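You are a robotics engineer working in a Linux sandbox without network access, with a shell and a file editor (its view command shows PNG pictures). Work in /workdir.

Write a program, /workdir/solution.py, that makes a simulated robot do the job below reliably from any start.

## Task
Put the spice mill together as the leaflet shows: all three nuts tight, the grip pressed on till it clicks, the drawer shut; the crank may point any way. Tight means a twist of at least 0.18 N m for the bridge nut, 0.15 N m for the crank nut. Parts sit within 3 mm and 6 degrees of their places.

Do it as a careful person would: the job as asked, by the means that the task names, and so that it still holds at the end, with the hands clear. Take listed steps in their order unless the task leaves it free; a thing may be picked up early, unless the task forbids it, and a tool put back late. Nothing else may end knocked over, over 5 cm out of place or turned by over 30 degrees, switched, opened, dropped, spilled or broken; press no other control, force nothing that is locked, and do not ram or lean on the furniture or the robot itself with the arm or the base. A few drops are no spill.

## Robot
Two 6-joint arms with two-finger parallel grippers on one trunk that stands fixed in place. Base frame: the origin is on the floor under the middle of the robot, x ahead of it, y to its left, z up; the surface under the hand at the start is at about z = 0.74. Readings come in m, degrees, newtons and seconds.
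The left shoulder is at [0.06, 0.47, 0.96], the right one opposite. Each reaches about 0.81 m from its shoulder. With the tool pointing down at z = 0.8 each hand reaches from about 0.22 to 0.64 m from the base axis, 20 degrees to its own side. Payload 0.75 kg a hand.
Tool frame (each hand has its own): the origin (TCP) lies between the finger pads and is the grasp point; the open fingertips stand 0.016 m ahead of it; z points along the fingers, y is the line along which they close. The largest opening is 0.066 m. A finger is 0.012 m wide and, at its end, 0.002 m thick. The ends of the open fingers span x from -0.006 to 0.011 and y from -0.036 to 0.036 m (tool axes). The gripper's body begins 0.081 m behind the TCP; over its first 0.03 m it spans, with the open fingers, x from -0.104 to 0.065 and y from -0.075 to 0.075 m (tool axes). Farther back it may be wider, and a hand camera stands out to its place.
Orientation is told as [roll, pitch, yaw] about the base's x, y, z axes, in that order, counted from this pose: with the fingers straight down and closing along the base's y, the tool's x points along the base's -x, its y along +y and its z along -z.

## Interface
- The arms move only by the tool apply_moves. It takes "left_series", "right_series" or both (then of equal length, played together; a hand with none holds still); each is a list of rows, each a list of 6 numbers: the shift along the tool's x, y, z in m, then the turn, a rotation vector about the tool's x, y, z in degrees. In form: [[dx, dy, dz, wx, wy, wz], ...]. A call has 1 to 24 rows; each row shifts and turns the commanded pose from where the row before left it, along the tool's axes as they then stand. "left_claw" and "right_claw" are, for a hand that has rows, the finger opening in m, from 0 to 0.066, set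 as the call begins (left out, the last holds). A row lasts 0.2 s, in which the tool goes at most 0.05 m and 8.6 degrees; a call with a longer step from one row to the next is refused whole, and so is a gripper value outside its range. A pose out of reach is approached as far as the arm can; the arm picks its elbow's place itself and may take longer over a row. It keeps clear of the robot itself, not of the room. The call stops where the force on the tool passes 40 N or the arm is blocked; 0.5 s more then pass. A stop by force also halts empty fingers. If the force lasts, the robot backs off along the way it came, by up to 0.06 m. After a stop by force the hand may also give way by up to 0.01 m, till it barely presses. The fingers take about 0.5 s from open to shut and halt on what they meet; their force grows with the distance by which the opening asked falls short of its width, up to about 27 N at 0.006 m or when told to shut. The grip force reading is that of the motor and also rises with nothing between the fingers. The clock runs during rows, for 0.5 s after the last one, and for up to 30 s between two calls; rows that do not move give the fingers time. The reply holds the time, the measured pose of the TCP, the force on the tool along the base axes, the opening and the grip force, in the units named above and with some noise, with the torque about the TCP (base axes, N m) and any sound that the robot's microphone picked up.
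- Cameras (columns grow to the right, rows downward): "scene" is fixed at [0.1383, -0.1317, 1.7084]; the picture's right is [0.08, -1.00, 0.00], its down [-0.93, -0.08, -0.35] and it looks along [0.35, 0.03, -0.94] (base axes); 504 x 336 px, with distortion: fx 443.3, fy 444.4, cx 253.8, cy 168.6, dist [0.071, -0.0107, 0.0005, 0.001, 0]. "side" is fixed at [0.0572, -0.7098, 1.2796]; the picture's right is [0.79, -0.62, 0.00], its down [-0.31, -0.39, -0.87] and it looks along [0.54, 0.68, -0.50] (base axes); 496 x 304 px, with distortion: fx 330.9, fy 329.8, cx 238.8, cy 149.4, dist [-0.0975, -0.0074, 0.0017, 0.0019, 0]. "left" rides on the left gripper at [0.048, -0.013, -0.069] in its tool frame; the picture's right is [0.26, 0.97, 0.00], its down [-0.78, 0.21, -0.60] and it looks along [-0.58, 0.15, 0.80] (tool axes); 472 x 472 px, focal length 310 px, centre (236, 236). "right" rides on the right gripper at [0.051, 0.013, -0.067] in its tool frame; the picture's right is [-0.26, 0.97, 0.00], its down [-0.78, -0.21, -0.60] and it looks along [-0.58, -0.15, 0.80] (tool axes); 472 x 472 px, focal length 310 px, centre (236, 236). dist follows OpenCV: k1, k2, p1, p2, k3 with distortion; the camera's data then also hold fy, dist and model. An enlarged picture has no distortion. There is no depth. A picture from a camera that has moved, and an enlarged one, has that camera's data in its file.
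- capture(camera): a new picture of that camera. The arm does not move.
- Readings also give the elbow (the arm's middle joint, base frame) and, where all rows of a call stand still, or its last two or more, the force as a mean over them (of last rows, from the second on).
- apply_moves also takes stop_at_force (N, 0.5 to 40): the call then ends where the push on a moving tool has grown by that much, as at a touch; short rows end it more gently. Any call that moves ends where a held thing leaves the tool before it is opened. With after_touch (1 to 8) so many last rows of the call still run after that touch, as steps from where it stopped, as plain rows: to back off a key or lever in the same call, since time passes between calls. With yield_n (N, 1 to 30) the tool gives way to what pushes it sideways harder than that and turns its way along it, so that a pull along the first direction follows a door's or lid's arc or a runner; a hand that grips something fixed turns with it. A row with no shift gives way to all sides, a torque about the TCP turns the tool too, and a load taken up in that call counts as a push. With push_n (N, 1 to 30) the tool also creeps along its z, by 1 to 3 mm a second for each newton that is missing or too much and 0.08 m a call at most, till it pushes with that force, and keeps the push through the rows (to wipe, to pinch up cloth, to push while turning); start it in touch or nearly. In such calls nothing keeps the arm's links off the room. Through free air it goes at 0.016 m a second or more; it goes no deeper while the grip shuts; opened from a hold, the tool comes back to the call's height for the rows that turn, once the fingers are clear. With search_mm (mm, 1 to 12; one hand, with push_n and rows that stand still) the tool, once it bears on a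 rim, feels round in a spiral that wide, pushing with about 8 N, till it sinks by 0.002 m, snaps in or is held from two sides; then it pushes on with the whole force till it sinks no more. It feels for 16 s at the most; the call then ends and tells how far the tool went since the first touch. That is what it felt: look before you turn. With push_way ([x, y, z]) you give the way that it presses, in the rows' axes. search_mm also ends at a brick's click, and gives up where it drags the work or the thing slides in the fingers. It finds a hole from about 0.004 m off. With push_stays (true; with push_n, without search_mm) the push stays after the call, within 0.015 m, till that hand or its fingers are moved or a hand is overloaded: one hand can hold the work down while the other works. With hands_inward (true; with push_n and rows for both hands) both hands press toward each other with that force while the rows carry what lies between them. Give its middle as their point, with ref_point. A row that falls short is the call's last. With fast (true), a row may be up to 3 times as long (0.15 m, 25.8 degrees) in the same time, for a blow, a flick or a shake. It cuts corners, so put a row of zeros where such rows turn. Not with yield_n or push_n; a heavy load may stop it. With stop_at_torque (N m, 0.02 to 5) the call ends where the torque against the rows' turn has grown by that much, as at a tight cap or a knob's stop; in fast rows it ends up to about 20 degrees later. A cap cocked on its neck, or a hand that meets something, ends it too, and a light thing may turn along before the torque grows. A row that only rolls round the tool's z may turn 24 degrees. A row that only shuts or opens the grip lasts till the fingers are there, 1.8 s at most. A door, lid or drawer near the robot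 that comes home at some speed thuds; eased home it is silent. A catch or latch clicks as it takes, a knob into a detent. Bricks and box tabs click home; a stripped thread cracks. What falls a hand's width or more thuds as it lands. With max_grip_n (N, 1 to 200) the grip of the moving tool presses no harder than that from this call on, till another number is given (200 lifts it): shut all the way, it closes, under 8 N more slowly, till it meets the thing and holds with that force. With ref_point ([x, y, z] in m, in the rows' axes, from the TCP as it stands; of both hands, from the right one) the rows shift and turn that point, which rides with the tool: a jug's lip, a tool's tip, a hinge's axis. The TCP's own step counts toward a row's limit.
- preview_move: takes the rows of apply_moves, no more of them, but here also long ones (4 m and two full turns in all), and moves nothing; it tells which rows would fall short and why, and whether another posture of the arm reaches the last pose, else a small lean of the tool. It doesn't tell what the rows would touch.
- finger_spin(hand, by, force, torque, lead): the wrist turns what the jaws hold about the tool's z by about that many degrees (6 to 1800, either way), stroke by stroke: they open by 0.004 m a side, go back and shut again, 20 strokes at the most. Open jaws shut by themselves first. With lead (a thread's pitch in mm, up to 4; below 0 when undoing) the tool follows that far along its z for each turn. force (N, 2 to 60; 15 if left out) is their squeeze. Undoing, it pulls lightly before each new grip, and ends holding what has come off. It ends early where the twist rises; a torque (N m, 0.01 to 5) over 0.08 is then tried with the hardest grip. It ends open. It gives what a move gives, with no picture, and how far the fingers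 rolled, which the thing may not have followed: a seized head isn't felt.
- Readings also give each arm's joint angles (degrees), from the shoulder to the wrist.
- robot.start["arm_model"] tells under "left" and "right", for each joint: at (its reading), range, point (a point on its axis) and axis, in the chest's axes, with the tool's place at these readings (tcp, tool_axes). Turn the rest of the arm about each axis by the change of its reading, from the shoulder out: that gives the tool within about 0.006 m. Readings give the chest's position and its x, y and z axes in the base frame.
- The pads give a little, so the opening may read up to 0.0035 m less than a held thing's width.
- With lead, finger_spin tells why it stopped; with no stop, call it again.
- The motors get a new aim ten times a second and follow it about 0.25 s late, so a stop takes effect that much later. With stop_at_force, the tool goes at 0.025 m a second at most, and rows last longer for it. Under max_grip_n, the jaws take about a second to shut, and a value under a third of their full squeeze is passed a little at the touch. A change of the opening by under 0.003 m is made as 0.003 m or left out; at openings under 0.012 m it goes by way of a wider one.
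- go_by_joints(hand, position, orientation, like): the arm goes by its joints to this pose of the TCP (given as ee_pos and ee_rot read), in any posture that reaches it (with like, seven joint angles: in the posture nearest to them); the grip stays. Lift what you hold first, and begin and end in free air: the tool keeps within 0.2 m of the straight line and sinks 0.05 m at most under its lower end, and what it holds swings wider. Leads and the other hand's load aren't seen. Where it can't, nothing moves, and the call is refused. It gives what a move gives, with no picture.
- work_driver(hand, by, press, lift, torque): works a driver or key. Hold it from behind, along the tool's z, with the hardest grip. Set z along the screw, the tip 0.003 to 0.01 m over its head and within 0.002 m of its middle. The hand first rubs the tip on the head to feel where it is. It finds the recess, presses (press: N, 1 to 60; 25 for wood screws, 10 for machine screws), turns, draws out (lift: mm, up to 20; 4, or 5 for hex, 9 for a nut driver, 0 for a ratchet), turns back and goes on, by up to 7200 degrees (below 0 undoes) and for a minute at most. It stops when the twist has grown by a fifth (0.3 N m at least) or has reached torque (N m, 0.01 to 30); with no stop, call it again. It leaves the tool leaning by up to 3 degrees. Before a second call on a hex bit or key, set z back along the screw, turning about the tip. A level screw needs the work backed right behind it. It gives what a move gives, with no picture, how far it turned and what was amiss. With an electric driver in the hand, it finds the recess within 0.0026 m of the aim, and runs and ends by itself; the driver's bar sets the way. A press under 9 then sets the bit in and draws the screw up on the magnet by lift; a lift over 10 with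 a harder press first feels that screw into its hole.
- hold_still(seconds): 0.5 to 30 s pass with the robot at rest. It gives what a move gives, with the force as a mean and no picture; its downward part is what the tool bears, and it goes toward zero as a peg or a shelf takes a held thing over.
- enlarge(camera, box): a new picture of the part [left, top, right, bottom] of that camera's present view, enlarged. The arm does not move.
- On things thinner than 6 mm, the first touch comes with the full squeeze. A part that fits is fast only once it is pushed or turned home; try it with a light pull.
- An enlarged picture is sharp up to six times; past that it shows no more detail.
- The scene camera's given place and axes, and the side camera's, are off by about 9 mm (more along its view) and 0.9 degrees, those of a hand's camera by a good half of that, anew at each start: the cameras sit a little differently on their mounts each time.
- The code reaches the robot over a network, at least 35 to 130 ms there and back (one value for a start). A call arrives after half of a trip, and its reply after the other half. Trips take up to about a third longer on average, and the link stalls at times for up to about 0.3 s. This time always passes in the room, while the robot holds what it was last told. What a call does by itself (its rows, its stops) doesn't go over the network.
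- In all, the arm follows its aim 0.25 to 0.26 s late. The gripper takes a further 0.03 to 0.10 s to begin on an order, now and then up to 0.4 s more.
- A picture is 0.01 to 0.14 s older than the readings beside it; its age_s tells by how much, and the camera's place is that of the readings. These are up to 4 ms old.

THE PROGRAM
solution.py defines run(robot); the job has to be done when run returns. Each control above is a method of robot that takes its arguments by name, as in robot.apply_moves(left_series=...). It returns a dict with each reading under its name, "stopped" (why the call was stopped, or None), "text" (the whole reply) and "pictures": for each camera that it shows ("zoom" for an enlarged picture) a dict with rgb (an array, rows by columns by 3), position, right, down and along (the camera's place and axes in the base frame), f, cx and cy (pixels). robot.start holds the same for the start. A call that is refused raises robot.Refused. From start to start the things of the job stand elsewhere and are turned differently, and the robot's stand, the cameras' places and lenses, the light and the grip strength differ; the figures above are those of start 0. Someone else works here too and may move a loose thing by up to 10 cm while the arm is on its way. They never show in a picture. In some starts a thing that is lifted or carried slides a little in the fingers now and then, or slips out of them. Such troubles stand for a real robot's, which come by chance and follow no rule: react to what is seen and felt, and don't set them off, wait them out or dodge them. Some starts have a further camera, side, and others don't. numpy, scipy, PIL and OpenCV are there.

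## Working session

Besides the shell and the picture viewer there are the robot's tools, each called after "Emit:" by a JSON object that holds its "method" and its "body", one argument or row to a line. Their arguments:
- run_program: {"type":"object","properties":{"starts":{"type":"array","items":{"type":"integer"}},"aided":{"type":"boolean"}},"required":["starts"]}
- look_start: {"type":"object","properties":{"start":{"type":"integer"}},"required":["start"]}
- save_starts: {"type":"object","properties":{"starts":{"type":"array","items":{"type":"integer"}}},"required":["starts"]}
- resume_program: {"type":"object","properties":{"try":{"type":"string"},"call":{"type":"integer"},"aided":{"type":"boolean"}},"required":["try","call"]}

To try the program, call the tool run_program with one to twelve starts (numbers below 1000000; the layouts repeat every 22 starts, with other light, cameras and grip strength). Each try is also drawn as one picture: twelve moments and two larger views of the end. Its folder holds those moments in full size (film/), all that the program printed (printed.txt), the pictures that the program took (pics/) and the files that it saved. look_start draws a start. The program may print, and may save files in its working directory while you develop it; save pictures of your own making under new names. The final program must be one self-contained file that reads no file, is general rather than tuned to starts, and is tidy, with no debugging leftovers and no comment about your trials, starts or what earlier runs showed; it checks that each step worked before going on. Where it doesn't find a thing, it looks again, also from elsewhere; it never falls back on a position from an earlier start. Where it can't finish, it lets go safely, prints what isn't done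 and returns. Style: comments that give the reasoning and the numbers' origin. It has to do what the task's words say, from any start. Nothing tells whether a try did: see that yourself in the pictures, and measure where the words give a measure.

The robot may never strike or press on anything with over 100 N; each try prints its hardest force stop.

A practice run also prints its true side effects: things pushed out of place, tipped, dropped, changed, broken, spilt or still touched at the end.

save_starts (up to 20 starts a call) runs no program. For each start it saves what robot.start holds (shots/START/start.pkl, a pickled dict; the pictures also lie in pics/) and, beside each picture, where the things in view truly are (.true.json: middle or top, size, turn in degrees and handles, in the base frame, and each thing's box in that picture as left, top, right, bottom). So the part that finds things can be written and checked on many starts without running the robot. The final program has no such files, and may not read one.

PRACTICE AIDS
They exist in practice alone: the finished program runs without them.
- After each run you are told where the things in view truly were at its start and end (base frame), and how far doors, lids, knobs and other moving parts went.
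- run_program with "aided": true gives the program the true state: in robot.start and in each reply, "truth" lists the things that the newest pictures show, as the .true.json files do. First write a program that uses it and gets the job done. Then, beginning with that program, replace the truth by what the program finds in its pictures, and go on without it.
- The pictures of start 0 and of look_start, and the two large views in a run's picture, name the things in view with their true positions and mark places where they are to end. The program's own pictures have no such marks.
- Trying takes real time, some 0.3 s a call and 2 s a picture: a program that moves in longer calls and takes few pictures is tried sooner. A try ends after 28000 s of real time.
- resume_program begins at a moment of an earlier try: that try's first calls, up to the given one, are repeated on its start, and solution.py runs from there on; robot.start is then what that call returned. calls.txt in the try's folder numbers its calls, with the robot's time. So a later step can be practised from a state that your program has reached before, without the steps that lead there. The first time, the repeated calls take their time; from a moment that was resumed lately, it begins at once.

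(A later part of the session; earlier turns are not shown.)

```bash
cd /workdir; cat src/30_arm.py src/40_plan.py
```

```text
# ---------------------------------------------------------------------------------------------------------------
# The arms.  The links' lengths and the joints' ranges are those of robot.start["arm_model"].
# ---------------------------------------------------------------------------------------------------------------

SHOULDERS = {'left': np.array([60, 470, 960.0]), 'right': np.array([60, -470, 960.0])}
UPPER_ARM, ELBOW_KINK, FOREARM, HAND = np.hypot(60, 300), np.degrees(np.arctan2(60, 300)), 300, 200
# The ranges less a margin for sag and corrections; elbow and wrist also keep away from straight.
LOWEST, HIGHEST = np.array([-120, -95, 28, -150, 14, -168]), np.array([120, 67, 165, 150, 122, 168])
OPEN = 66


def forward(q, side):
    """The pose that the robot reads at joint angles q, in its base frame."""
    return (shift(*SHOULDERS[side]) @ turn(2, q[0]) @ turn(1, q[1]) @ shift(60, 0, 300) @ turn(1, q[2])
            @ shift(z=FOREARM) @ turn(2, q[3]) @ turn(1, q[4]) @ turn(2, q[5]) @ shift(z=HAND))


def inverse(M, side):
    """The joint angles for such a pose, elbow up; the elbow is straight where the pose is out of reach."""
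    wrist = M[:3, 3] - HAND * M[:3, 2] - SHOULDERS[side]
    bend = np.arccos(np.clip((wrist @ wrist - UPPER_ARM ** 2 - FOREARM ** 2) / (2 * UPPER_ARM * FOREARM), -1, 1))
    q1, q3 = heading(wrist), np.degrees(bend) + ELBOW_KINK
    q2 = (heading((wrist[2], norm(wrist[:2]))) - ELBOW_KINK
          - heading((UPPER_ARM + FOREARM * np.cos(bend), FOREARM * np.sin(bend))))
    W = (turn(2, q1) @ turn(1, q2 + q3)).T @ pose(M[:3, :3])
    return np.array([q1, q2, q3, heading(W[:2, 2]), slant(W), heading((-W[2, 0], W[2, 1]))])


class Arm:
    """One arm with its gripper and camera.

    The true tool pose is base @ forward(read angles + offsets) @ tool; calibration finds all three.  Moves are
    always counted from the pose that is read, so whatever the last move fell short by is made up in the next.
    """

    def __init__(self, robot, side):
        self.robot, self.side = robot, side
        self.base, self.offsets, self.tool = np.eye(4), np.zeros(6), np.eye(4)
        self.held, self.heard = None, ''
        self.take(robot.start)
        self.mount = inv(self.reading) @ camera_pose(robot.start['pictures'][side])
        self.eye = self.mount
        self.lens = robot.start['pictures'][side]

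    def take(self, reply):
        R = Rotation.from_euler('xyz', reply[self.side + '_ee_rot'], degrees=True).as_matrix() @ np.diag([-1, 1, -1])
        self.reading = pose(R, np.array(reply[self.side + '_ee_pos']) * 1e3)
        self.width = reply[self.side + '_gripper_width'] * 1e3
        self.force = np.array(reply[self.side + '_ft_force'], float)
        self.torque = np.array(reply[self.side + '_wrist_torque'], float)
        self.reply = reply
        self.heard += reply.get('heard') or ''

    def pose_at(self, q):
        return self.base @ forward(q + self.offsets, self.side) @ self.tool

    def joints_for(self, P):
        return inverse(inv(self.base) @ P @ inv(self.tool), self.side) - self.offsets

    @property
    def joints(self):
        return inverse(self.reading, self.side)

    @property
    def pose(self):
        return self.pose_at(self.joints)

    @property
    def shoulder(self):
        return apply(self.base, SHOULDERS[self.side])

    def margin(self, P):
        """How many degrees the joints have to spare at a pose."""
        q = self.joints_for(P)
        return min((q - LOWEST).min(), (HIGHEST - q).min())

    def play(self, readings, claw=None, **options):
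        """Moves through poses as the robot would read them.  Tells whether the move ran to its end."""
        for first in range(0, len(readings), 24):
            last, rows = self.reading, []
            for M in readings[first:first + 24]:
                row = to_vector(inv(last) @ M)
                # What the arm lags by comes on top of the first row, which must stay within a row's limits.
                row /= max(1, max(norm(row[:3]) / 48, norm(row[3:]) / 8.4) / (3 if options.get('fast') else 1))
                rows.append([float(v) for v in (*row[:3] / 1e3, *row[3:])])
                last = last @ from_vector(row)
            order = {self.side + '_series': rows, **options}
            if claw is not None:
                order[self.side + '_claw'] = float(np.clip(claw, 0, OPEN)) / 1e3
            self.take(self.robot.apply_moves(**order))
            if self.reply['stopped']:
                return False
        return True

    def follow(self, poses, claw=None, **options):
        return self.play([forward(self.joints_for(P), self.side) for P in poses], claw, **options)

    def line(self, P, step=12.0, claw=None, **options):
        """Goes straight to a pose in rows of about step."""
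        start = self.pose
        way = gap(start, P)
        n = int(max(norm(way[:3]) / step, norm(way[3:]) / min(step, 6))) + 1
        return self.follow([moved(start, way * (i + 1) / n) for i in range(n)], claw, **options)

    def swing(self, q, claw=None):
        """Goes to joint angles, turning all joints evenly; it starts and ends softly."""
        start = self.joints
        probe = [forward(start + (q - start) * t, self.side) for t in np.linspace(0, 1, 9)]
        ways = np.array([gap(a, b) for a, b in zip(probe, probe[1:])])
        n = int(8 * max(norm(ways[:, :3], axis=1).max() / 40, norm(ways[:, 3:], axis=1).max() / 7)) + 3
        speed = np.r_[0.3, np.ones(n - 2), 0.3]
        return self.play([forward(start + (q - start) * t, self.side) for t in np.cumsum(speed) / speed.sum()], claw)

    def jaws(self, width, **options):
        self.play([self.reading] * 2, width, **options)

    def settle(self, P, within=0.6, above=1.5, below=1.5, tries=8):
        """Creeps to a pose through the joints' friction.  It nears the height from above, where the lag is least."""
        for _ in range(tries):
            way = gap(self.pose, P)
            if -above < way[2] < below:
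                if norm(way[:2]) < within and norm(way[3:]) < 0.7:
                    break
                way[2] = 0
            way[2] *= 0.7 if way[2] < 0 else 1.3
            self.line(moved(self.pose, way), 2)

    @property
    def bearing(self):
        """Whether the hand presses down on something: in free air the joints' friction reads as 3 N at most."""
        return self.force[2] > 5

    def ease(self):
        """Takes the downward push off, so that the hand doesn't drop when it lets go.  It gives 1 mm for up to 1.3 N."""
        for _ in range(5):
            if self.force[2] < 3:
                break
            self.line(shift(z=self.force[2] - 1) @ self.pose, 6)

    def fingers(self, tool, shapes=FINGER_MASKS):
        return [(shape, tool @ shift(y=side * self.width / 2)) for shape, side in zip(shapes, (1, -1))]

    def look(self, at=None, size=None):
        """A view from the hand's camera; with a point, enlarged to about size (mm) around it."""
        if at is None:
            picture = self.robot.capture(camera=self.side)['pictures'][self.side]
        else:
            whole = View(self.lens, self.pose @ self.eye)
            half = np.clip(0.5 * size * whole.f / norm(at - whole.camera[:3, 3]), 45, whole.size.min() / 2)
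            u = np.clip(whole.pixels(at), half, whole.size - half)
            box = [int(v) for v in (*(u - half), *(u + half))]
            picture = self.robot.enlarge(camera=self.side, box=box)['pictures']['zoom']
        self.reading = camera_pose(picture) @ inv(self.mount)
        if self.held:
            self.held[0].pose = self.pose @ self.held[1]
        view = View(picture, self.pose @ self.eye, self.fingers(self.pose))
        view.joints = self.joints
        return view

    def find_eye(self):
        """Finds how the camera really sits on the hand, from the fingers' outlines at three openings."""
        sights = []
        for width in (26, 45, OPEN):
            self.jaws(width)
            view = self.look()
            view.camera, view.blockers = self.mount, []
            sights += [(view, shape, offset) for shape, offset in self.fingers(np.eye(4), FINGERS)]
        # The mount is off by up to 10 mm, mostly along the view, and by about half a degree.
        fits = [fit(sights, shift(*self.mount[:3, 2] * depth), np.eye(4), (3, 3, 6, 0.4, 0.4, 0.4), self.mount,
                    reaches=(30, 20, 14, 10, 6, 4, 3, 2, 2)) for depth in (-9, -3, 3, 9)]
        best = max(fits, key=lambda f: f.score)
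        self.eye = inv(best.pose) @ self.mount
        print('eye', best.score, self.eye[:3, 3])
        return best.score
# ---------------------------------------------------------------------------------------------------------------
# Room: what the hand must keep clear of, and the grasps
# ---------------------------------------------------------------------------------------------------------------

def post(r, z0, z1, x=0, y=0):
    return x - r, x + r, y - r, y + r, z0, z1, r


# Boxes (x0, x1, y0, y1, z0, z1, radius of the upright edges) that enclose each thing.
SOLIDS = {
    'mill': [(-84, 56, -66, 66, 0, PORCH, 6), (-42, 42, -46, 46, 0, TOP, 0), (-48, 48, -60, 60, 58, TOP, 6),
             *(post(r, TOP, z, y=y) for y in (-STUD_Y, STUD_Y) for r, z in ((3, STUD_TIP), (6, TOP + 4)))],
    'block': [(-35, 35, -35, 35, 0, 18, 6)],
    'drawer': [(-36, 36, -29, 29, 0, 31, 0), (-54, -36, -9, 9, 7, 24, 3)],
    'spindle': [post(13, 0, 10), post(5, -11, 106)],
    'ring': [post(21, 0, 26)],
    'hopper': [post(34, 17, 34), post(29, 0, 17)],
    'bridge': [(-60, 60, -12, 12, 0, 14, 11)],
    'nut': [post(13, 0, 16)],
    'crank': [post(11, 0, 11.5), (0, 79, -7, 7, 0, 9.5, 6), post(3.5, 0, 25, x=PIN)],
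    'cap': [post(13, 0, 18)],
    'grip': [post(13.5, 9, 33), post(10, 0, 9)],
    'leaflet': [(-3, 100, -213, 213, 0, 312, 0)],
    'hand': [(-14, 11, -23, 23, -2, 16, 3), (-24, 17, -39, 39, -35, -2, 10), (-32, 32, -42, 42, -81, -35, 10),
             (-24, 24, -76, 76, -107, -80, 0), (24, 66, -24, 24, -92, -66, 0), (-36, 36, -34, 34, -240, -107, 10),
             (-110, -34, -34, 34, -152, -103, 0)],      # one that stays at the mill, in its tool's frame
    'stand': [(-300, 208, -700, 700, 0, 843, 0)],       # the plate that carries the arms, in the base frame
}


def grid(x0, x1, y0, y1, z0, z1, step):
    """Points on the faces of a box."""
    axes = [np.linspace(a, b, int((b - a) / step) + 2) for a, b in ((x0, x1), (y0, y1), (z0, z1))]
    points = np.stack(np.meshgrid(*axes), -1).reshape(-1, 3)
    return points[((points == (x0, y0, z0)) | (points == (x1, y1, z1))).any(1)]


def finger_points():
    """Points on the finger at +y when shut; its sections are (z, x0, x1, y0, y1)."""
    sections = np.array([(-81, -25, 25, 5, 26), (-55, -32, 32, 5, 27), (-35, -23, 16, 4, 25), (16, -5, 6, 0, 2)])
    rows = [[np.interp(z, sections[:, 0], column) for column in sections.T[1:]] + [z, z]
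            for z in np.linspace(-81, 16, 17)]
    return np.unique(np.vstack([grid(*row, 7) for row in rows]), axis=0)


FINGER_POINTS = finger_points()
# The fingers' rail, the hand's camera, the wrist, and the large camera mount.
HAND_POINTS = np.vstack([grid(-24, 24, -76, 76, -107, -80, 10), grid(25, 66, -24, 24, -92, -66, 10),
                         grid(-34, 34, -28, 28, -215, -107, 14), grid(-110, -34, -34, 34, -152, -103, 14)])


LOOSE = ('drawer', 'block', 'hopper', 'bridge', 'crank', 'ring', 'nut', 'nut', 'cap', 'grip', 'spindle')


class Thing:
    def __init__(self, kind, M):
        self.kind, self.pose, self.shape, self.loose = kind, M, SHAPES.get(kind), kind in LOOSE

    @property
    def middle(self):
        return apply(self.pose, self.shape.middle)


class Room:
    """The table and some things on it."""

    def __init__(self, things):
        self.boxes = []
        for thing in things:
            for *bounds, r in SOLIDS[thing.kind]:
                low, high = np.array(bounds[::2], float), np.array(bounds[1::2], float)
                self.boxes.append((inv(thing.pose @ shift(*(low + high) / 2)), (high - low) / 2 - (r, r, 0), r))

    def __add__(self, other):
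        both = Room([])
        both.boxes = self.boxes + other.boxes
        return both

    def distance(self, points, limit=30.0):
        """The least distance from some points to the things, up to a limit."""
        middle = (points.min(0) + points.max(0)) / 2
        radius = norm(points - middle, axis=1).max()
        for frame, half, r in self.boxes:
            if norm(np.maximum(abs(apply(frame, middle)) - half, 0)) - r - radius < limit:
                d = abs(apply(frame, points)) - half
                flat = np.hypot(*np.maximum(d[:, :2], 0).T) + np.minimum(d[:, :2].max(1), 0) - r
                both = np.hypot(np.maximum(flat, 0), np.maximum(d[:, 2], 0)) + np.minimum(np.maximum(flat, d[:, 2]), 0)
                limit = min(limit, both.min())
        return limit

    def clearance(self, P, opening):
        """How near the hand comes to anything.  Only the fingertips are let near the table."""
        finger = FINGER_POINTS + (0, opening / 2, 0)
        fingers, hand = apply(P, np.vstack([finger, finger * (1, -1, 1)])), apply(P, HAND_POINTS)
        return min(self.distance(fingers), self.distance(hand) - 2, hand[:, 2].min() - 2, 8 * fingers[:, 2].min())


class Grasp:
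    """The tool's pose on a part, the part's width there, the opening to come with, and how little it is liked."""

    def __init__(self, M, width, opening, cost):
        self.pose, self.width, self.opening, self.cost = M, width, opening, cost


PAD = 9         # how far ahead of the TCP the fingers bear on a part: they taper, and meet it near their tips
TILTS = (10, 20, 30, 38, 45, 52)


def pinch(point, azimuth, tilt, width, cost=0.0, spare=16):
    return Grasp(lean(point, azimuth, tilt) @ shift(z=-PAD), width, min(width + spare, OPEN), cost + abs(tilt - 25) / 30)


def grasps_for(kind):
    if kind == 'drawer':
        return [pinch((-18, 0, 18), azimuth, tilt, 56) for azimuth in (0, 180) for tilt in TILTS]
    if kind == 'spindle':
        return [pinch((0, 0, 66), 0, tilt, 10, spare=24) for tilt in TILTS]
    if kind == 'ring':
        return [pinch((0, 0, 21), 0, tilt, 42, spare=14) for tilt in TILTS]
    if kind == 'hopper':
        # Wider than the jaws open, it is taken by its wall, which flares by 14 degrees near the rim.
        return [Grasp(shift(0, side * 31.6, 29) @ turn(0, -side * 14) @ lean((0, 0, 0), 0, tilt) @ shift(z=-PAD - 1),
                      3, 22, tilt / 30) for side in (1, -1) for tilt in (0, *TILTS)]
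    if kind == 'bridge':
        return [pinch((x, 0, 12), 0, tilt, 24, (x / 25) ** 2) for x in (0, -14, -28, -40) for tilt in TILTS]
    if kind == 'nut':
        return [pinch((0, 0, 11), 0, tilt, 26) for tilt in TILTS]
    if kind == 'cap':
        return [pinch((0, 0, 11), 0, tilt, 26) for tilt in TILTS]
    if kind == 'crank':
        return [pinch((x, 0, 10.5), azimuth, tilt, 14) for x, azimuth in ((20, 0), (26, 180)) for tilt in TILTS]
    # The grip lies on its side, so the fingers come at it from any angle to its axis.
    return [pinch((0, 0, 22.5), 0, tilt, 27, abs(abs(tilt) - 55) / 60 - abs(tilt - 25) / 30 + 0.5 * (tilt < 0))
            for tilt in (-100, -85, -70, -55, -45, -35, -26, 40, 50, 60, 70, 80, 90, 100, 110, 120, 127)]
```

```bash
cd /workdir; cat src/50_survey.py src/60_job.py
```

```text
# ---------------------------------------------------------------------------------------------------------------
# Searching a whole picture: colour proposes places, the edge fit confirms them
# ---------------------------------------------------------------------------------------------------------------

TABLE_Z = 740
# The mat around the mill, as far as the job's things can lie on it: x and y in the mill's frame.
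WORK_AREA = (-260, 260, -440, 470)

# Tints as log(red / green), log(blue / green) and log(brightness), each less the mat's, and their spreads.
# Taken against the mat they hardly depend on the light or the camera.
WOOD, BLACK = ((0.39, -0.28, -0.1), (0.12, 0.14, 0.6)), ((0.13, 0.12, -0.65), (0.09, 0.09, 0.4))
TINTS = {'mill': ((0.41, -0.12, -0.5), (0.12, 0.1, 0.5)), 'block': WOOD, 'drawer': WOOD, 'grip': WOOD,
         'hopper': ((0.7, -0.63, -0.9), (0.22, 0.35, 0.7)), 'crank': ((1.0, 0.02, -0.3), (0.3, 0.18, 0.7)),
         'nut': ((0.3, -0.75, 0), (0.17, 0.3, 0.8)), 'ring': ((0.08, 0.08, -0.4), (0.09, 0.09, 0.8)),
         'bridge': BLACK, 'cap': BLACK}
# After how many degrees a thing looks the same again, and in what steps its heading is tried.
TURNS = {'mill': (360, 12), 'block': (90, 10), 'drawer': (360, 10), 'bridge': (180, 6), 'crank': (360, 8),
         'grip': (360, 20), 'cap': (60, 20), 'hopper': (1, 1), 'ring': (1, 1), 'nut': (1, 1), 'spindle': (1, 1)}
# How a thing lies on the table.  The grip rests on its bulge and the rim of its narrow end, which tilts it 15 degrees.
RESTS = {kind: np.eye(4) for kind in SHAPES}
RESTS['grip'] = shift(-16, 0, 7.7) @ turn(1, 75.2)
RESTS['leaflet'] = turn(1, 30)


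def overview(robot, corners):
    """One sharp picture without distortion of the scene within some corners (base frame), joined from enlargements."""
    lens = robot.start['pictures']['scene']
    p = apply(inv(camera_pose(lens)), corners)
    p = p[:, :2] / p[:, 2:]
    r2, (k1, k2) = (p ** 2).sum(1, keepdims=True), lens.get('dist', (0, 0))[:2]
    u = p * (1 + k1 * r2 + k2 * r2 ** 2) * lens['f'] + (lens['cx'], lens['cy'])
    wanted = cv2.convexHull(u.astype(np.float32))
    size = np.array(lens['rgb'].shape[1::-1])
    tile = size // 4                    # four times enlarged, a pixel is about 0.7 mm
    last = np.clip(u.max(0) - tile, 0, size - tile)
    first = np.clip(u.min(0), 0, last)
    counts = np.ceil((last - first) / (tile - 8)).astype(int) + 1
    tiles = []
    for x in np.linspace(first[0], last[0], counts[0]).astype(int):
        for y in np.linspace(first[1], last[1], counts[1]).astype(int):
            if cv2.intersectConvexConvex(wanted, np.float32(oblong(x, x + tile[0], y, y + tile[1])))[0] > 0:
                box = [int(v) for v in (x, y, x + tile[0], y + tile[1])]
                tiles.append(robot.enlarge(camera='scene', box=box)['pictures']['zoom'])
    f = tiles[0]['f']
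    spans = np.array([[(np.array(corner) - (t['cx'], t['cy'])) * f / t['f']
                       for corner in ((0, 0), t['rgb'].shape[1::-1])] for t in tiles])
    origin = spans[:, 0].min(0)
    size = tuple(int(v) for v in spans[:, 1].max(0) - origin)
    total, weight = 0, 1e-6
    for t, span in zip(tiles, spans):
        k = f / t['f']
        to_whole = np.c_[np.eye(2) * k, span[0] - origin + (k - 1) / 2]
        inside = np.pad(np.ones(np.subtract(t['rgb'].shape[:2], 2), np.uint8), 1)
        share = cv2.warpAffine(cv2.distanceTransform(inside, cv2.DIST_C, 3), to_whole, size)[..., None]
        total = total + share * cv2.warpAffine(t['rgb'], to_whole, size, flags=cv2.INTER_CUBIC)
        weight = weight + share
    return dict(tiles[0], rgb=(total / weight).astype(np.uint8), cx=-origin[0], cy=-origin[1])


class Tints:
    """A view's colours as tints against the mat, at half its size."""

    def __init__(self, view, area=WORK_AREA):
        self.view = view
        log = np.log(view.image[::2, ::2] + 4)
        tint = np.stack([log[..., 0] - log[..., 1], log[..., 2] - log[..., 1], log.mean(2)], -1)
        rows, columns = np.indices(tint.shape[:2])
        x, y, _ = np.moveaxis(self.ground(np.stack([columns, rows], -1), 0), -1, 0)
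        self.inside = (x > area[0]) & (x < area[1]) & (y > area[2]) & (y < area[3]) & (tint[..., 2] > 2.2)
        green = self.inside & (tint[..., 0] + tint[..., 1] < -0.1)
        self.tint = tint - (np.median(tint[green], 0) if green.any() else 0)
        self.mat = np.exp(-0.5 * ((self.tint[..., :2] / 0.07) ** 2).sum(2))

    def ground(self, u, z):
        """Where the rays through some pixels meet the height z."""
        view = self.view
        rays = np.concatenate([(2 * u - view.centre) / view.f, np.ones_like(u[..., :1])], -1) @ view.camera[:3, :3].T
        return view.camera[:3, 3] + rays * (z - view.camera[2, 3]) / np.minimum(rays[..., 2:], -1e-3)

    def likeness(self, kind):
        middle, spread = TINTS[kind]
        return np.exp(-0.5 * (((self.tint - middle) / spread) ** 2).sum(2)) * (1 - self.mat)

    def covered(self, things):
        mask = np.zeros(self.mat.shape, np.uint8)
        for shape, M in things:
            for triangle in np.int32(self.view.pixels(apply(M, shape.points)).clip(-9999, 9999) / 2)[shape.triangles]:
                cv2.fillConvexPoly(mask, triangle, 1)
        return mask > 0

    def belief(self, kind, found, others):
        """Rates a fit from 0 to 1: by its edges, the colour within them, and a change of colour outside."""
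        likeness, free = self.likeness(kind), ~self.covered([*others, *self.view.blockers])
        whole = self.covered([(SHAPES[kind], found.pose)])
        around = (cv2.dilate(whole.view(np.uint8), np.ones((9, 9))) > 0) & ~whole & free
        if (whole & free).sum() < 0.45 * whole.sum() or not around.any():
            return 0.0
        inside, outside = likeness[whole & free].mean(), likeness[around].mean()
        return found.score * float(np.clip((inside - outside) / (0.12 if kind == 'ring' else 0.25), 0, 1))

    def search(self, kind, others, sigma):
        """The likeliest fit of a thing that lies on the table, and the belief in it."""
        shape, view = SHAPES[kind], self.view
        middle = apply(RESTS[kind], shape.middle)
        scale = view.f / 2 / norm(self.ground(view.size / 4, 0) - view.camera[:3, 3])
        blur = np.clip(0.35 * shape.radius * scale, 2, 30)
        likeness = (self.likeness(kind) * ~self.covered([*others, *view.blockers])).astype(np.float32)
        blobs = (cv2.GaussianBlur(likeness, (0, 0), blur) - cv2.GaussianBlur(likeness, (0, 0), 2.5 * blur)) * self.inside
        best, headings = (0.0, None), range(0, *TURNS[kind])
        for _ in range(4 + 30 // len(headings)):
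            _, peak, _, u = cv2.minMaxLoc(blobs)
            if peak < 0.02 or best[0] > 0.7:
                break
            cv2.circle(blobs, u, int(3 * blur), 0, -1)
            x, y, _ = self.ground(np.array(u, float), middle[2])
            guesses = [shift(x, y) @ turn(2, a) @ shift(*-middle[:2]) @ RESTS[kind] for a in headings]
            slid = [view.slide(shape, M, 8 + 0.3 * shape.radius, others) for M in guesses]
            for match, M in sorted(slid, key=lambda s: -s[0])[:2]:
                if match > 0.1:
                    at = apply(M, shape.middle)
                    # Sliding goes across the view; back along the ray, the thing is on the table again.
                    M = shift(*(self.ground(view.pixels(at) / 2, middle[2]) - at)) @ M
                    found = fit([(view, shape, np.eye(4))], M, M, sigma, pose(None, apply(M, shape.middle)), others)
                    best = max(best, (self.belief(kind, found, others), found), key=lambda b: b[0])
        return best

    def leaflet(self):
        """The leaflet stands behind the mill and faces it; it is matched by its outline alone."""
        view, shape = self.view, SHAPES['leaflet']
        slid = [view.slide(shape, shift(160, y) @ turn(2, a) @ RESTS['leaflet'], 80, step=4)
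                for a in range(-30, 31, 2) for y in (-100, 0, 100)]
        fits = []
        for _, M in sorted(slid, key=lambda s: -s[0])[:4]:
            M = shift(*self.ground(view.pixels(M[:3, 3]) / 2, 0) - M[:3, 3]) @ M
            fits.append(fit([(view, shape, np.eye(4))], M, M, (30, 30, 3, 0.5, 1, 5), pose(None, M[:3, 3]),
                            reaches=(24, 16, 10, 6, 4, 3, 2)))
        return max(fits, key=lambda f: f.score)
# ---------------------------------------------------------------------------------------------------------------
# Knowing where things are, and getting about among them
# ---------------------------------------------------------------------------------------------------------------

PARKED = {'left': np.array([20, -20, 97, 0, 100, 0.0]), 'right': np.array([-20, -20, 97, 0, 100, 0.0])}
MIDDLE = np.array([0, 0, TOP])          # of the mill


class Cell:
    """The two arms and the things on the table."""

    def __init__(self, robot):
        self.robot = robot
        self.arms = [Arm(robot, side) for side in SHOULDERS]
        self.mill, self.stand = Thing('mill', np.eye(4)), Thing('stand', np.eye(4))
        self.things = [self.mill, self.stand]
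        self.sightings = []

    def other(self, arm):
        return self.arms[arm is self.arms[0]]

    def room(self, *without):
        return Room([t for t in self.things if t not in without])

    def scenery(self, *without):
        return [(t.shape, t.pose) for t in self.things if t.shape and t not in without]

    # ----- calibration -----

    def find_mill(self):
        """Finds the mill in the overview, and so where the robot and the scene camera stand in its frame."""
        x0, x1, y0, y1 = area = (300, 720, -300, 300)       # where both arms can work on it
        picture = overview(self.robot, level(oblong(x0 - 100, x1 + 100, y0 - 100, y1 + 100), TABLE_Z))
        view = View(picture, shift(z=-TABLE_Z) @ camera_pose(picture))
        belief, found = Tints(view, area).search('mill', [], (8, 8, 8, 0.5, 0.5, 6))
        if belief < 0.45:
            raise Trouble('the mill was not found')
        self.scene = inv(found.pose) @ view.camera
        self.base = shift(z=-TABLE_Z) @ turn(2, -heading(found.pose[:2, 0])) @ shift(*-found.pose[:2, 3])
        self.unknowns = np.zeros(28)
        self.solve()

    def solve(self):
        """Fits the robot's place, and each arm's joint offsets and tool offset, to all sightings of the mill."""
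        def adopt(x):
            self.stand.pose = shift(*x[:3]) @ turn(2, x[3]) @ self.base
            for i, arm in enumerate(self.arms):
                arm.base = self.stand.pose
                arm.offsets, arm.tool = x[4 + 12 * i:10 + 12 * i], from_vector(x[10 + 12 * i:16 + 12 * i])

        def errors(x):
            adopt(x)
            frame = shift(*MIDDLE)
            rest = [root @ to_vector(inv(frame) @ arm.pose_at(q) @ mill @ frame) for arm, q, mill, root in self.sightings]
            spread = np.r_[25, 25, 3, 1, np.tile([1, 1.5, 2, 3, 3, 3, 2, 2, 2, 0.5, 0.5, 0.5], 2)]
            return np.concatenate([*rest, x / spread])

        self.unknowns = least_squares(errors, self.unknowns, loss='soft_l1', f_scale=2, xtol=1e-4).x
        adopt(self.unknowns)

    def see_mill(self, arm, sigma=(3, 3, 3, 0.7, 0.7, 0.7), view=None):
        """Where the mill is by this arm's reckoning, here and now; None if it is not made out."""
        view = view or arm.look()
        frame = shift(*MIDDLE)
        found = locate(view, self.mill.shape, np.eye(4), sigma, frame, self.scenery(self.mill))
        if found.score < 0.5 or found.count < 60:
            return None
        # What the arm's model leaves unexplained, 0.5 mm and 0.15 degrees, bounds the worth of a sighting.
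        spread = np.linalg.inv(found.weight + 1e-6 * np.eye(6)) + np.diag(np.repeat([0.5, 0.15], 3) ** 2)
        root = np.linalg.cholesky(np.linalg.inv(spread)).T
        self.sightings.append((arm, view.joints, inv(arm.pose_at(view.joints)) @ found.pose, root))
        return found.pose

    def calibrate(self, arm):
        """Looks at the mill in postures that differ in every joint."""
        outward = heading(-arm.shoulder)
        # The fingers stand out best against the plain mat.
        for x, y in ((-150, 100), (-120, 220), (-60, 300), (-180, 20)):
            self.travel(arm, lean((x, y * np.sign(arm.shoulder[1]), 300), outward, 0))
            if arm.find_eye() > 0.6:
                break
        else:
            raise Trouble(f'the {arm.side} camera did not make out its fingers')
        seen = 0
        for tilt, aside, twist, distance in ((25, 0, 0, 190), (40, 30, 0, 170), (10, 35, 25, 170), (5, 0, -30, 150),
                                             (20, -35, -20, 170), (40, -30, 15, 160), (45, 0, 0, 150), (25, 0, 0, 130)):
            # The camera sees best what lies a little above the fingers' line.
            poses = [lean(MIDDLE, outward + aside * k, tilt + more) @ turn(2, twist * k) @ shift(30, 0, -distance - back)
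                     for more, back, k in ((0, 0, 1), (8, 20, 1), (15, 40, 0.8), (20, 80, 0.6), (25, 120, 0.5))]
            poses = [P for P in poses if arm.margin(P) > 0 and self.room().clearance(P, OPEN) > 25]
            if poses:
                self.travel(arm, shift(z=15) @ poses[0])
                arm.line(poses[0])
                if self.see_mill(arm, (20, 20, 15, 3, 3, 3) if seen < 3 else (6, 6, 6, 1.5, 1.5, 1.5)) is not None:
                    seen += 1
                    self.solve()
        if seen < 4:
            raise Trouble(f'the {arm.side} camera did not make out the mill')

    # ----- finding the parts -----

    def outlook(self, arm, point):
        """A pose from which the hand's camera sees a point on the table and what lies around it, or None."""
        room = self.room()
        for tilt in (10, 25, 40):
            for aside in (0, -25, 25, -50, 50):
                P = lean(point, heading(point - arm.shoulder) + aside, tilt) @ shift(20, 0, -240)
                if (arm.margin(P) > 0 and room.clearance(P, OPEN) > 25
                        and not View(arm.lens, P @ arm.eye).hidden(point[None], self.scenery()).any()):
                    return P

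    def views(self, by_hand):
        """Views of the mat: the scene camera's first, then the hands' of what that one sees worst."""
        for arm in self.arms:
            self.park(arm)
        yield View(overview(self.robot, apply(inv(self.base), level(oblong(*WORK_AREA), 0))), self.scene)
        for arm in self.arms if by_hand else ():
            side = np.sign(arm.shoulder[1])
            for x, y in ((85, 20), (-130, 40), (20, 130), (-190, 280), (90, 300)):
                P = self.outlook(arm, np.array([x, side * y, 15]))
                if P is not None:
                    self.travel(arm, P, OPEN)
                    yield arm.look()
            self.park(arm)

    def missing(self):
        kinds = list(LOOSE)
        for thing in self.things:
            if thing.kind in kinds:
                kinds.remove(thing.kind)
        return kinds

    def survey(self, by_hand=True):
        """Looks for all things whose place isn't known."""
        for view in self.views(by_hand):
            tints = Tints(view)
            if not any(t.kind == 'leaflet' for t in self.things):
                found = tints.leaflet()
                if found.score > 0.7 and found.count > 80:
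                    self.things.append(Thing('leaflet', found.pose))
            for kind in self.missing():
                if kind != 'spindle':
                    belief, found = tints.search(kind, self.scenery(), (4, 4, 2, 0.5, 0.5, 8))
                    print('survey', kind, round(belief, 2), found and to_vector(found.pose))
                    if belief > 0.3:
                        self.things.append(Thing(kind, found.pose))
                        if kind == 'block' and 'spindle' in self.missing():
                            self.things.append(Thing('spindle', found.pose @ shift(z=18)))
            if not self.missing():
                break

    def forget(self, thing):
        """A part is not where it was thought to be; the spindle may have been moved with its block."""
        self.things = [t for t in self.things if t is not thing and (thing.kind, t.kind) != ('spindle', 'block')]

    def loose(self, kind):
        """The loose things of a kind."""
        if kind in self.missing():
            self.survey()
        things = [t for t in self.things if t.kind == kind and t.loose]
        if not things:
            raise Trouble(f'the {kind} was not found')
        return things

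    # ----- getting about -----

    def raised(self, arm, P, height):
        """A pose higher up, drawn in toward the shoulder as far as the reach asks."""
        inward = (arm.shoulder - P[:3, 3]) * (1, 1, 0)
        for share in np.arange(0, 0.3, 0.02):
            higher = shift(*inward * share + (0, 0, height)) @ P
            if arm.margin(higher) > -3:
                break
        return higher

    def travel(self, arm, P, claw=None):
        """Takes the hand, and what it holds, to a pose over all that is in the way."""
        room, start = self.room(*[arm.held[0]] if arm.held else []), arm.pose
        opening = max(arm.width, claw or 0)

        def clearance(M):
            if arm.held is None:
                return room.clearance(M, opening)
            load = apply(M @ arm.held[1], arm.held[0].shape.points)
            return min(room.clearance(M, opening), room.distance(load), load[:, 2].min())

        def shortfall(route):
            stops, worst = [arm.joints, *route], 0
            for a, b in zip(stops, stops[1:]):
                for t in np.linspace(0, 1, int(abs(b - a).max() / 2) + 2)[1:]:
                    M = arm.pose_at(a + (b - a) * t)
                    # The arm strays the more, the farther it is from either end.
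                    wanted = min(25, *(c + 0.2 * norm(M[:3, 3] - end[:3, 3]) for c, end in ends))
                    worst = max(worst, wanted - clearance(M))
            return worst

        ends, best = [(clearance(M), M) for M in (start, P)], None
        for height in (0, 60, 110, 160, 210, 260, 310):
            route = [arm.joints_for(self.raised(arm, M, height - M[2, 3])) for M in (start, P) if height > M[2, 3] + 15]
            route.append(arm.joints_for(P))
            short = shortfall(route)
            if best is None or short < best[0]:
                best = short, route
            if short < 2:
                break
        for q in best[1]:
            if not arm.swing(q, claw):
                raise Trouble(f'the {arm.side} arm was stopped on its way: {arm.reply["stopped"]}')

    def park(self, arm):
        if abs(arm.joints - PARKED[arm.side]).max() > 6:
            self.travel(arm, arm.pose_at(PARKED[arm.side]))
```

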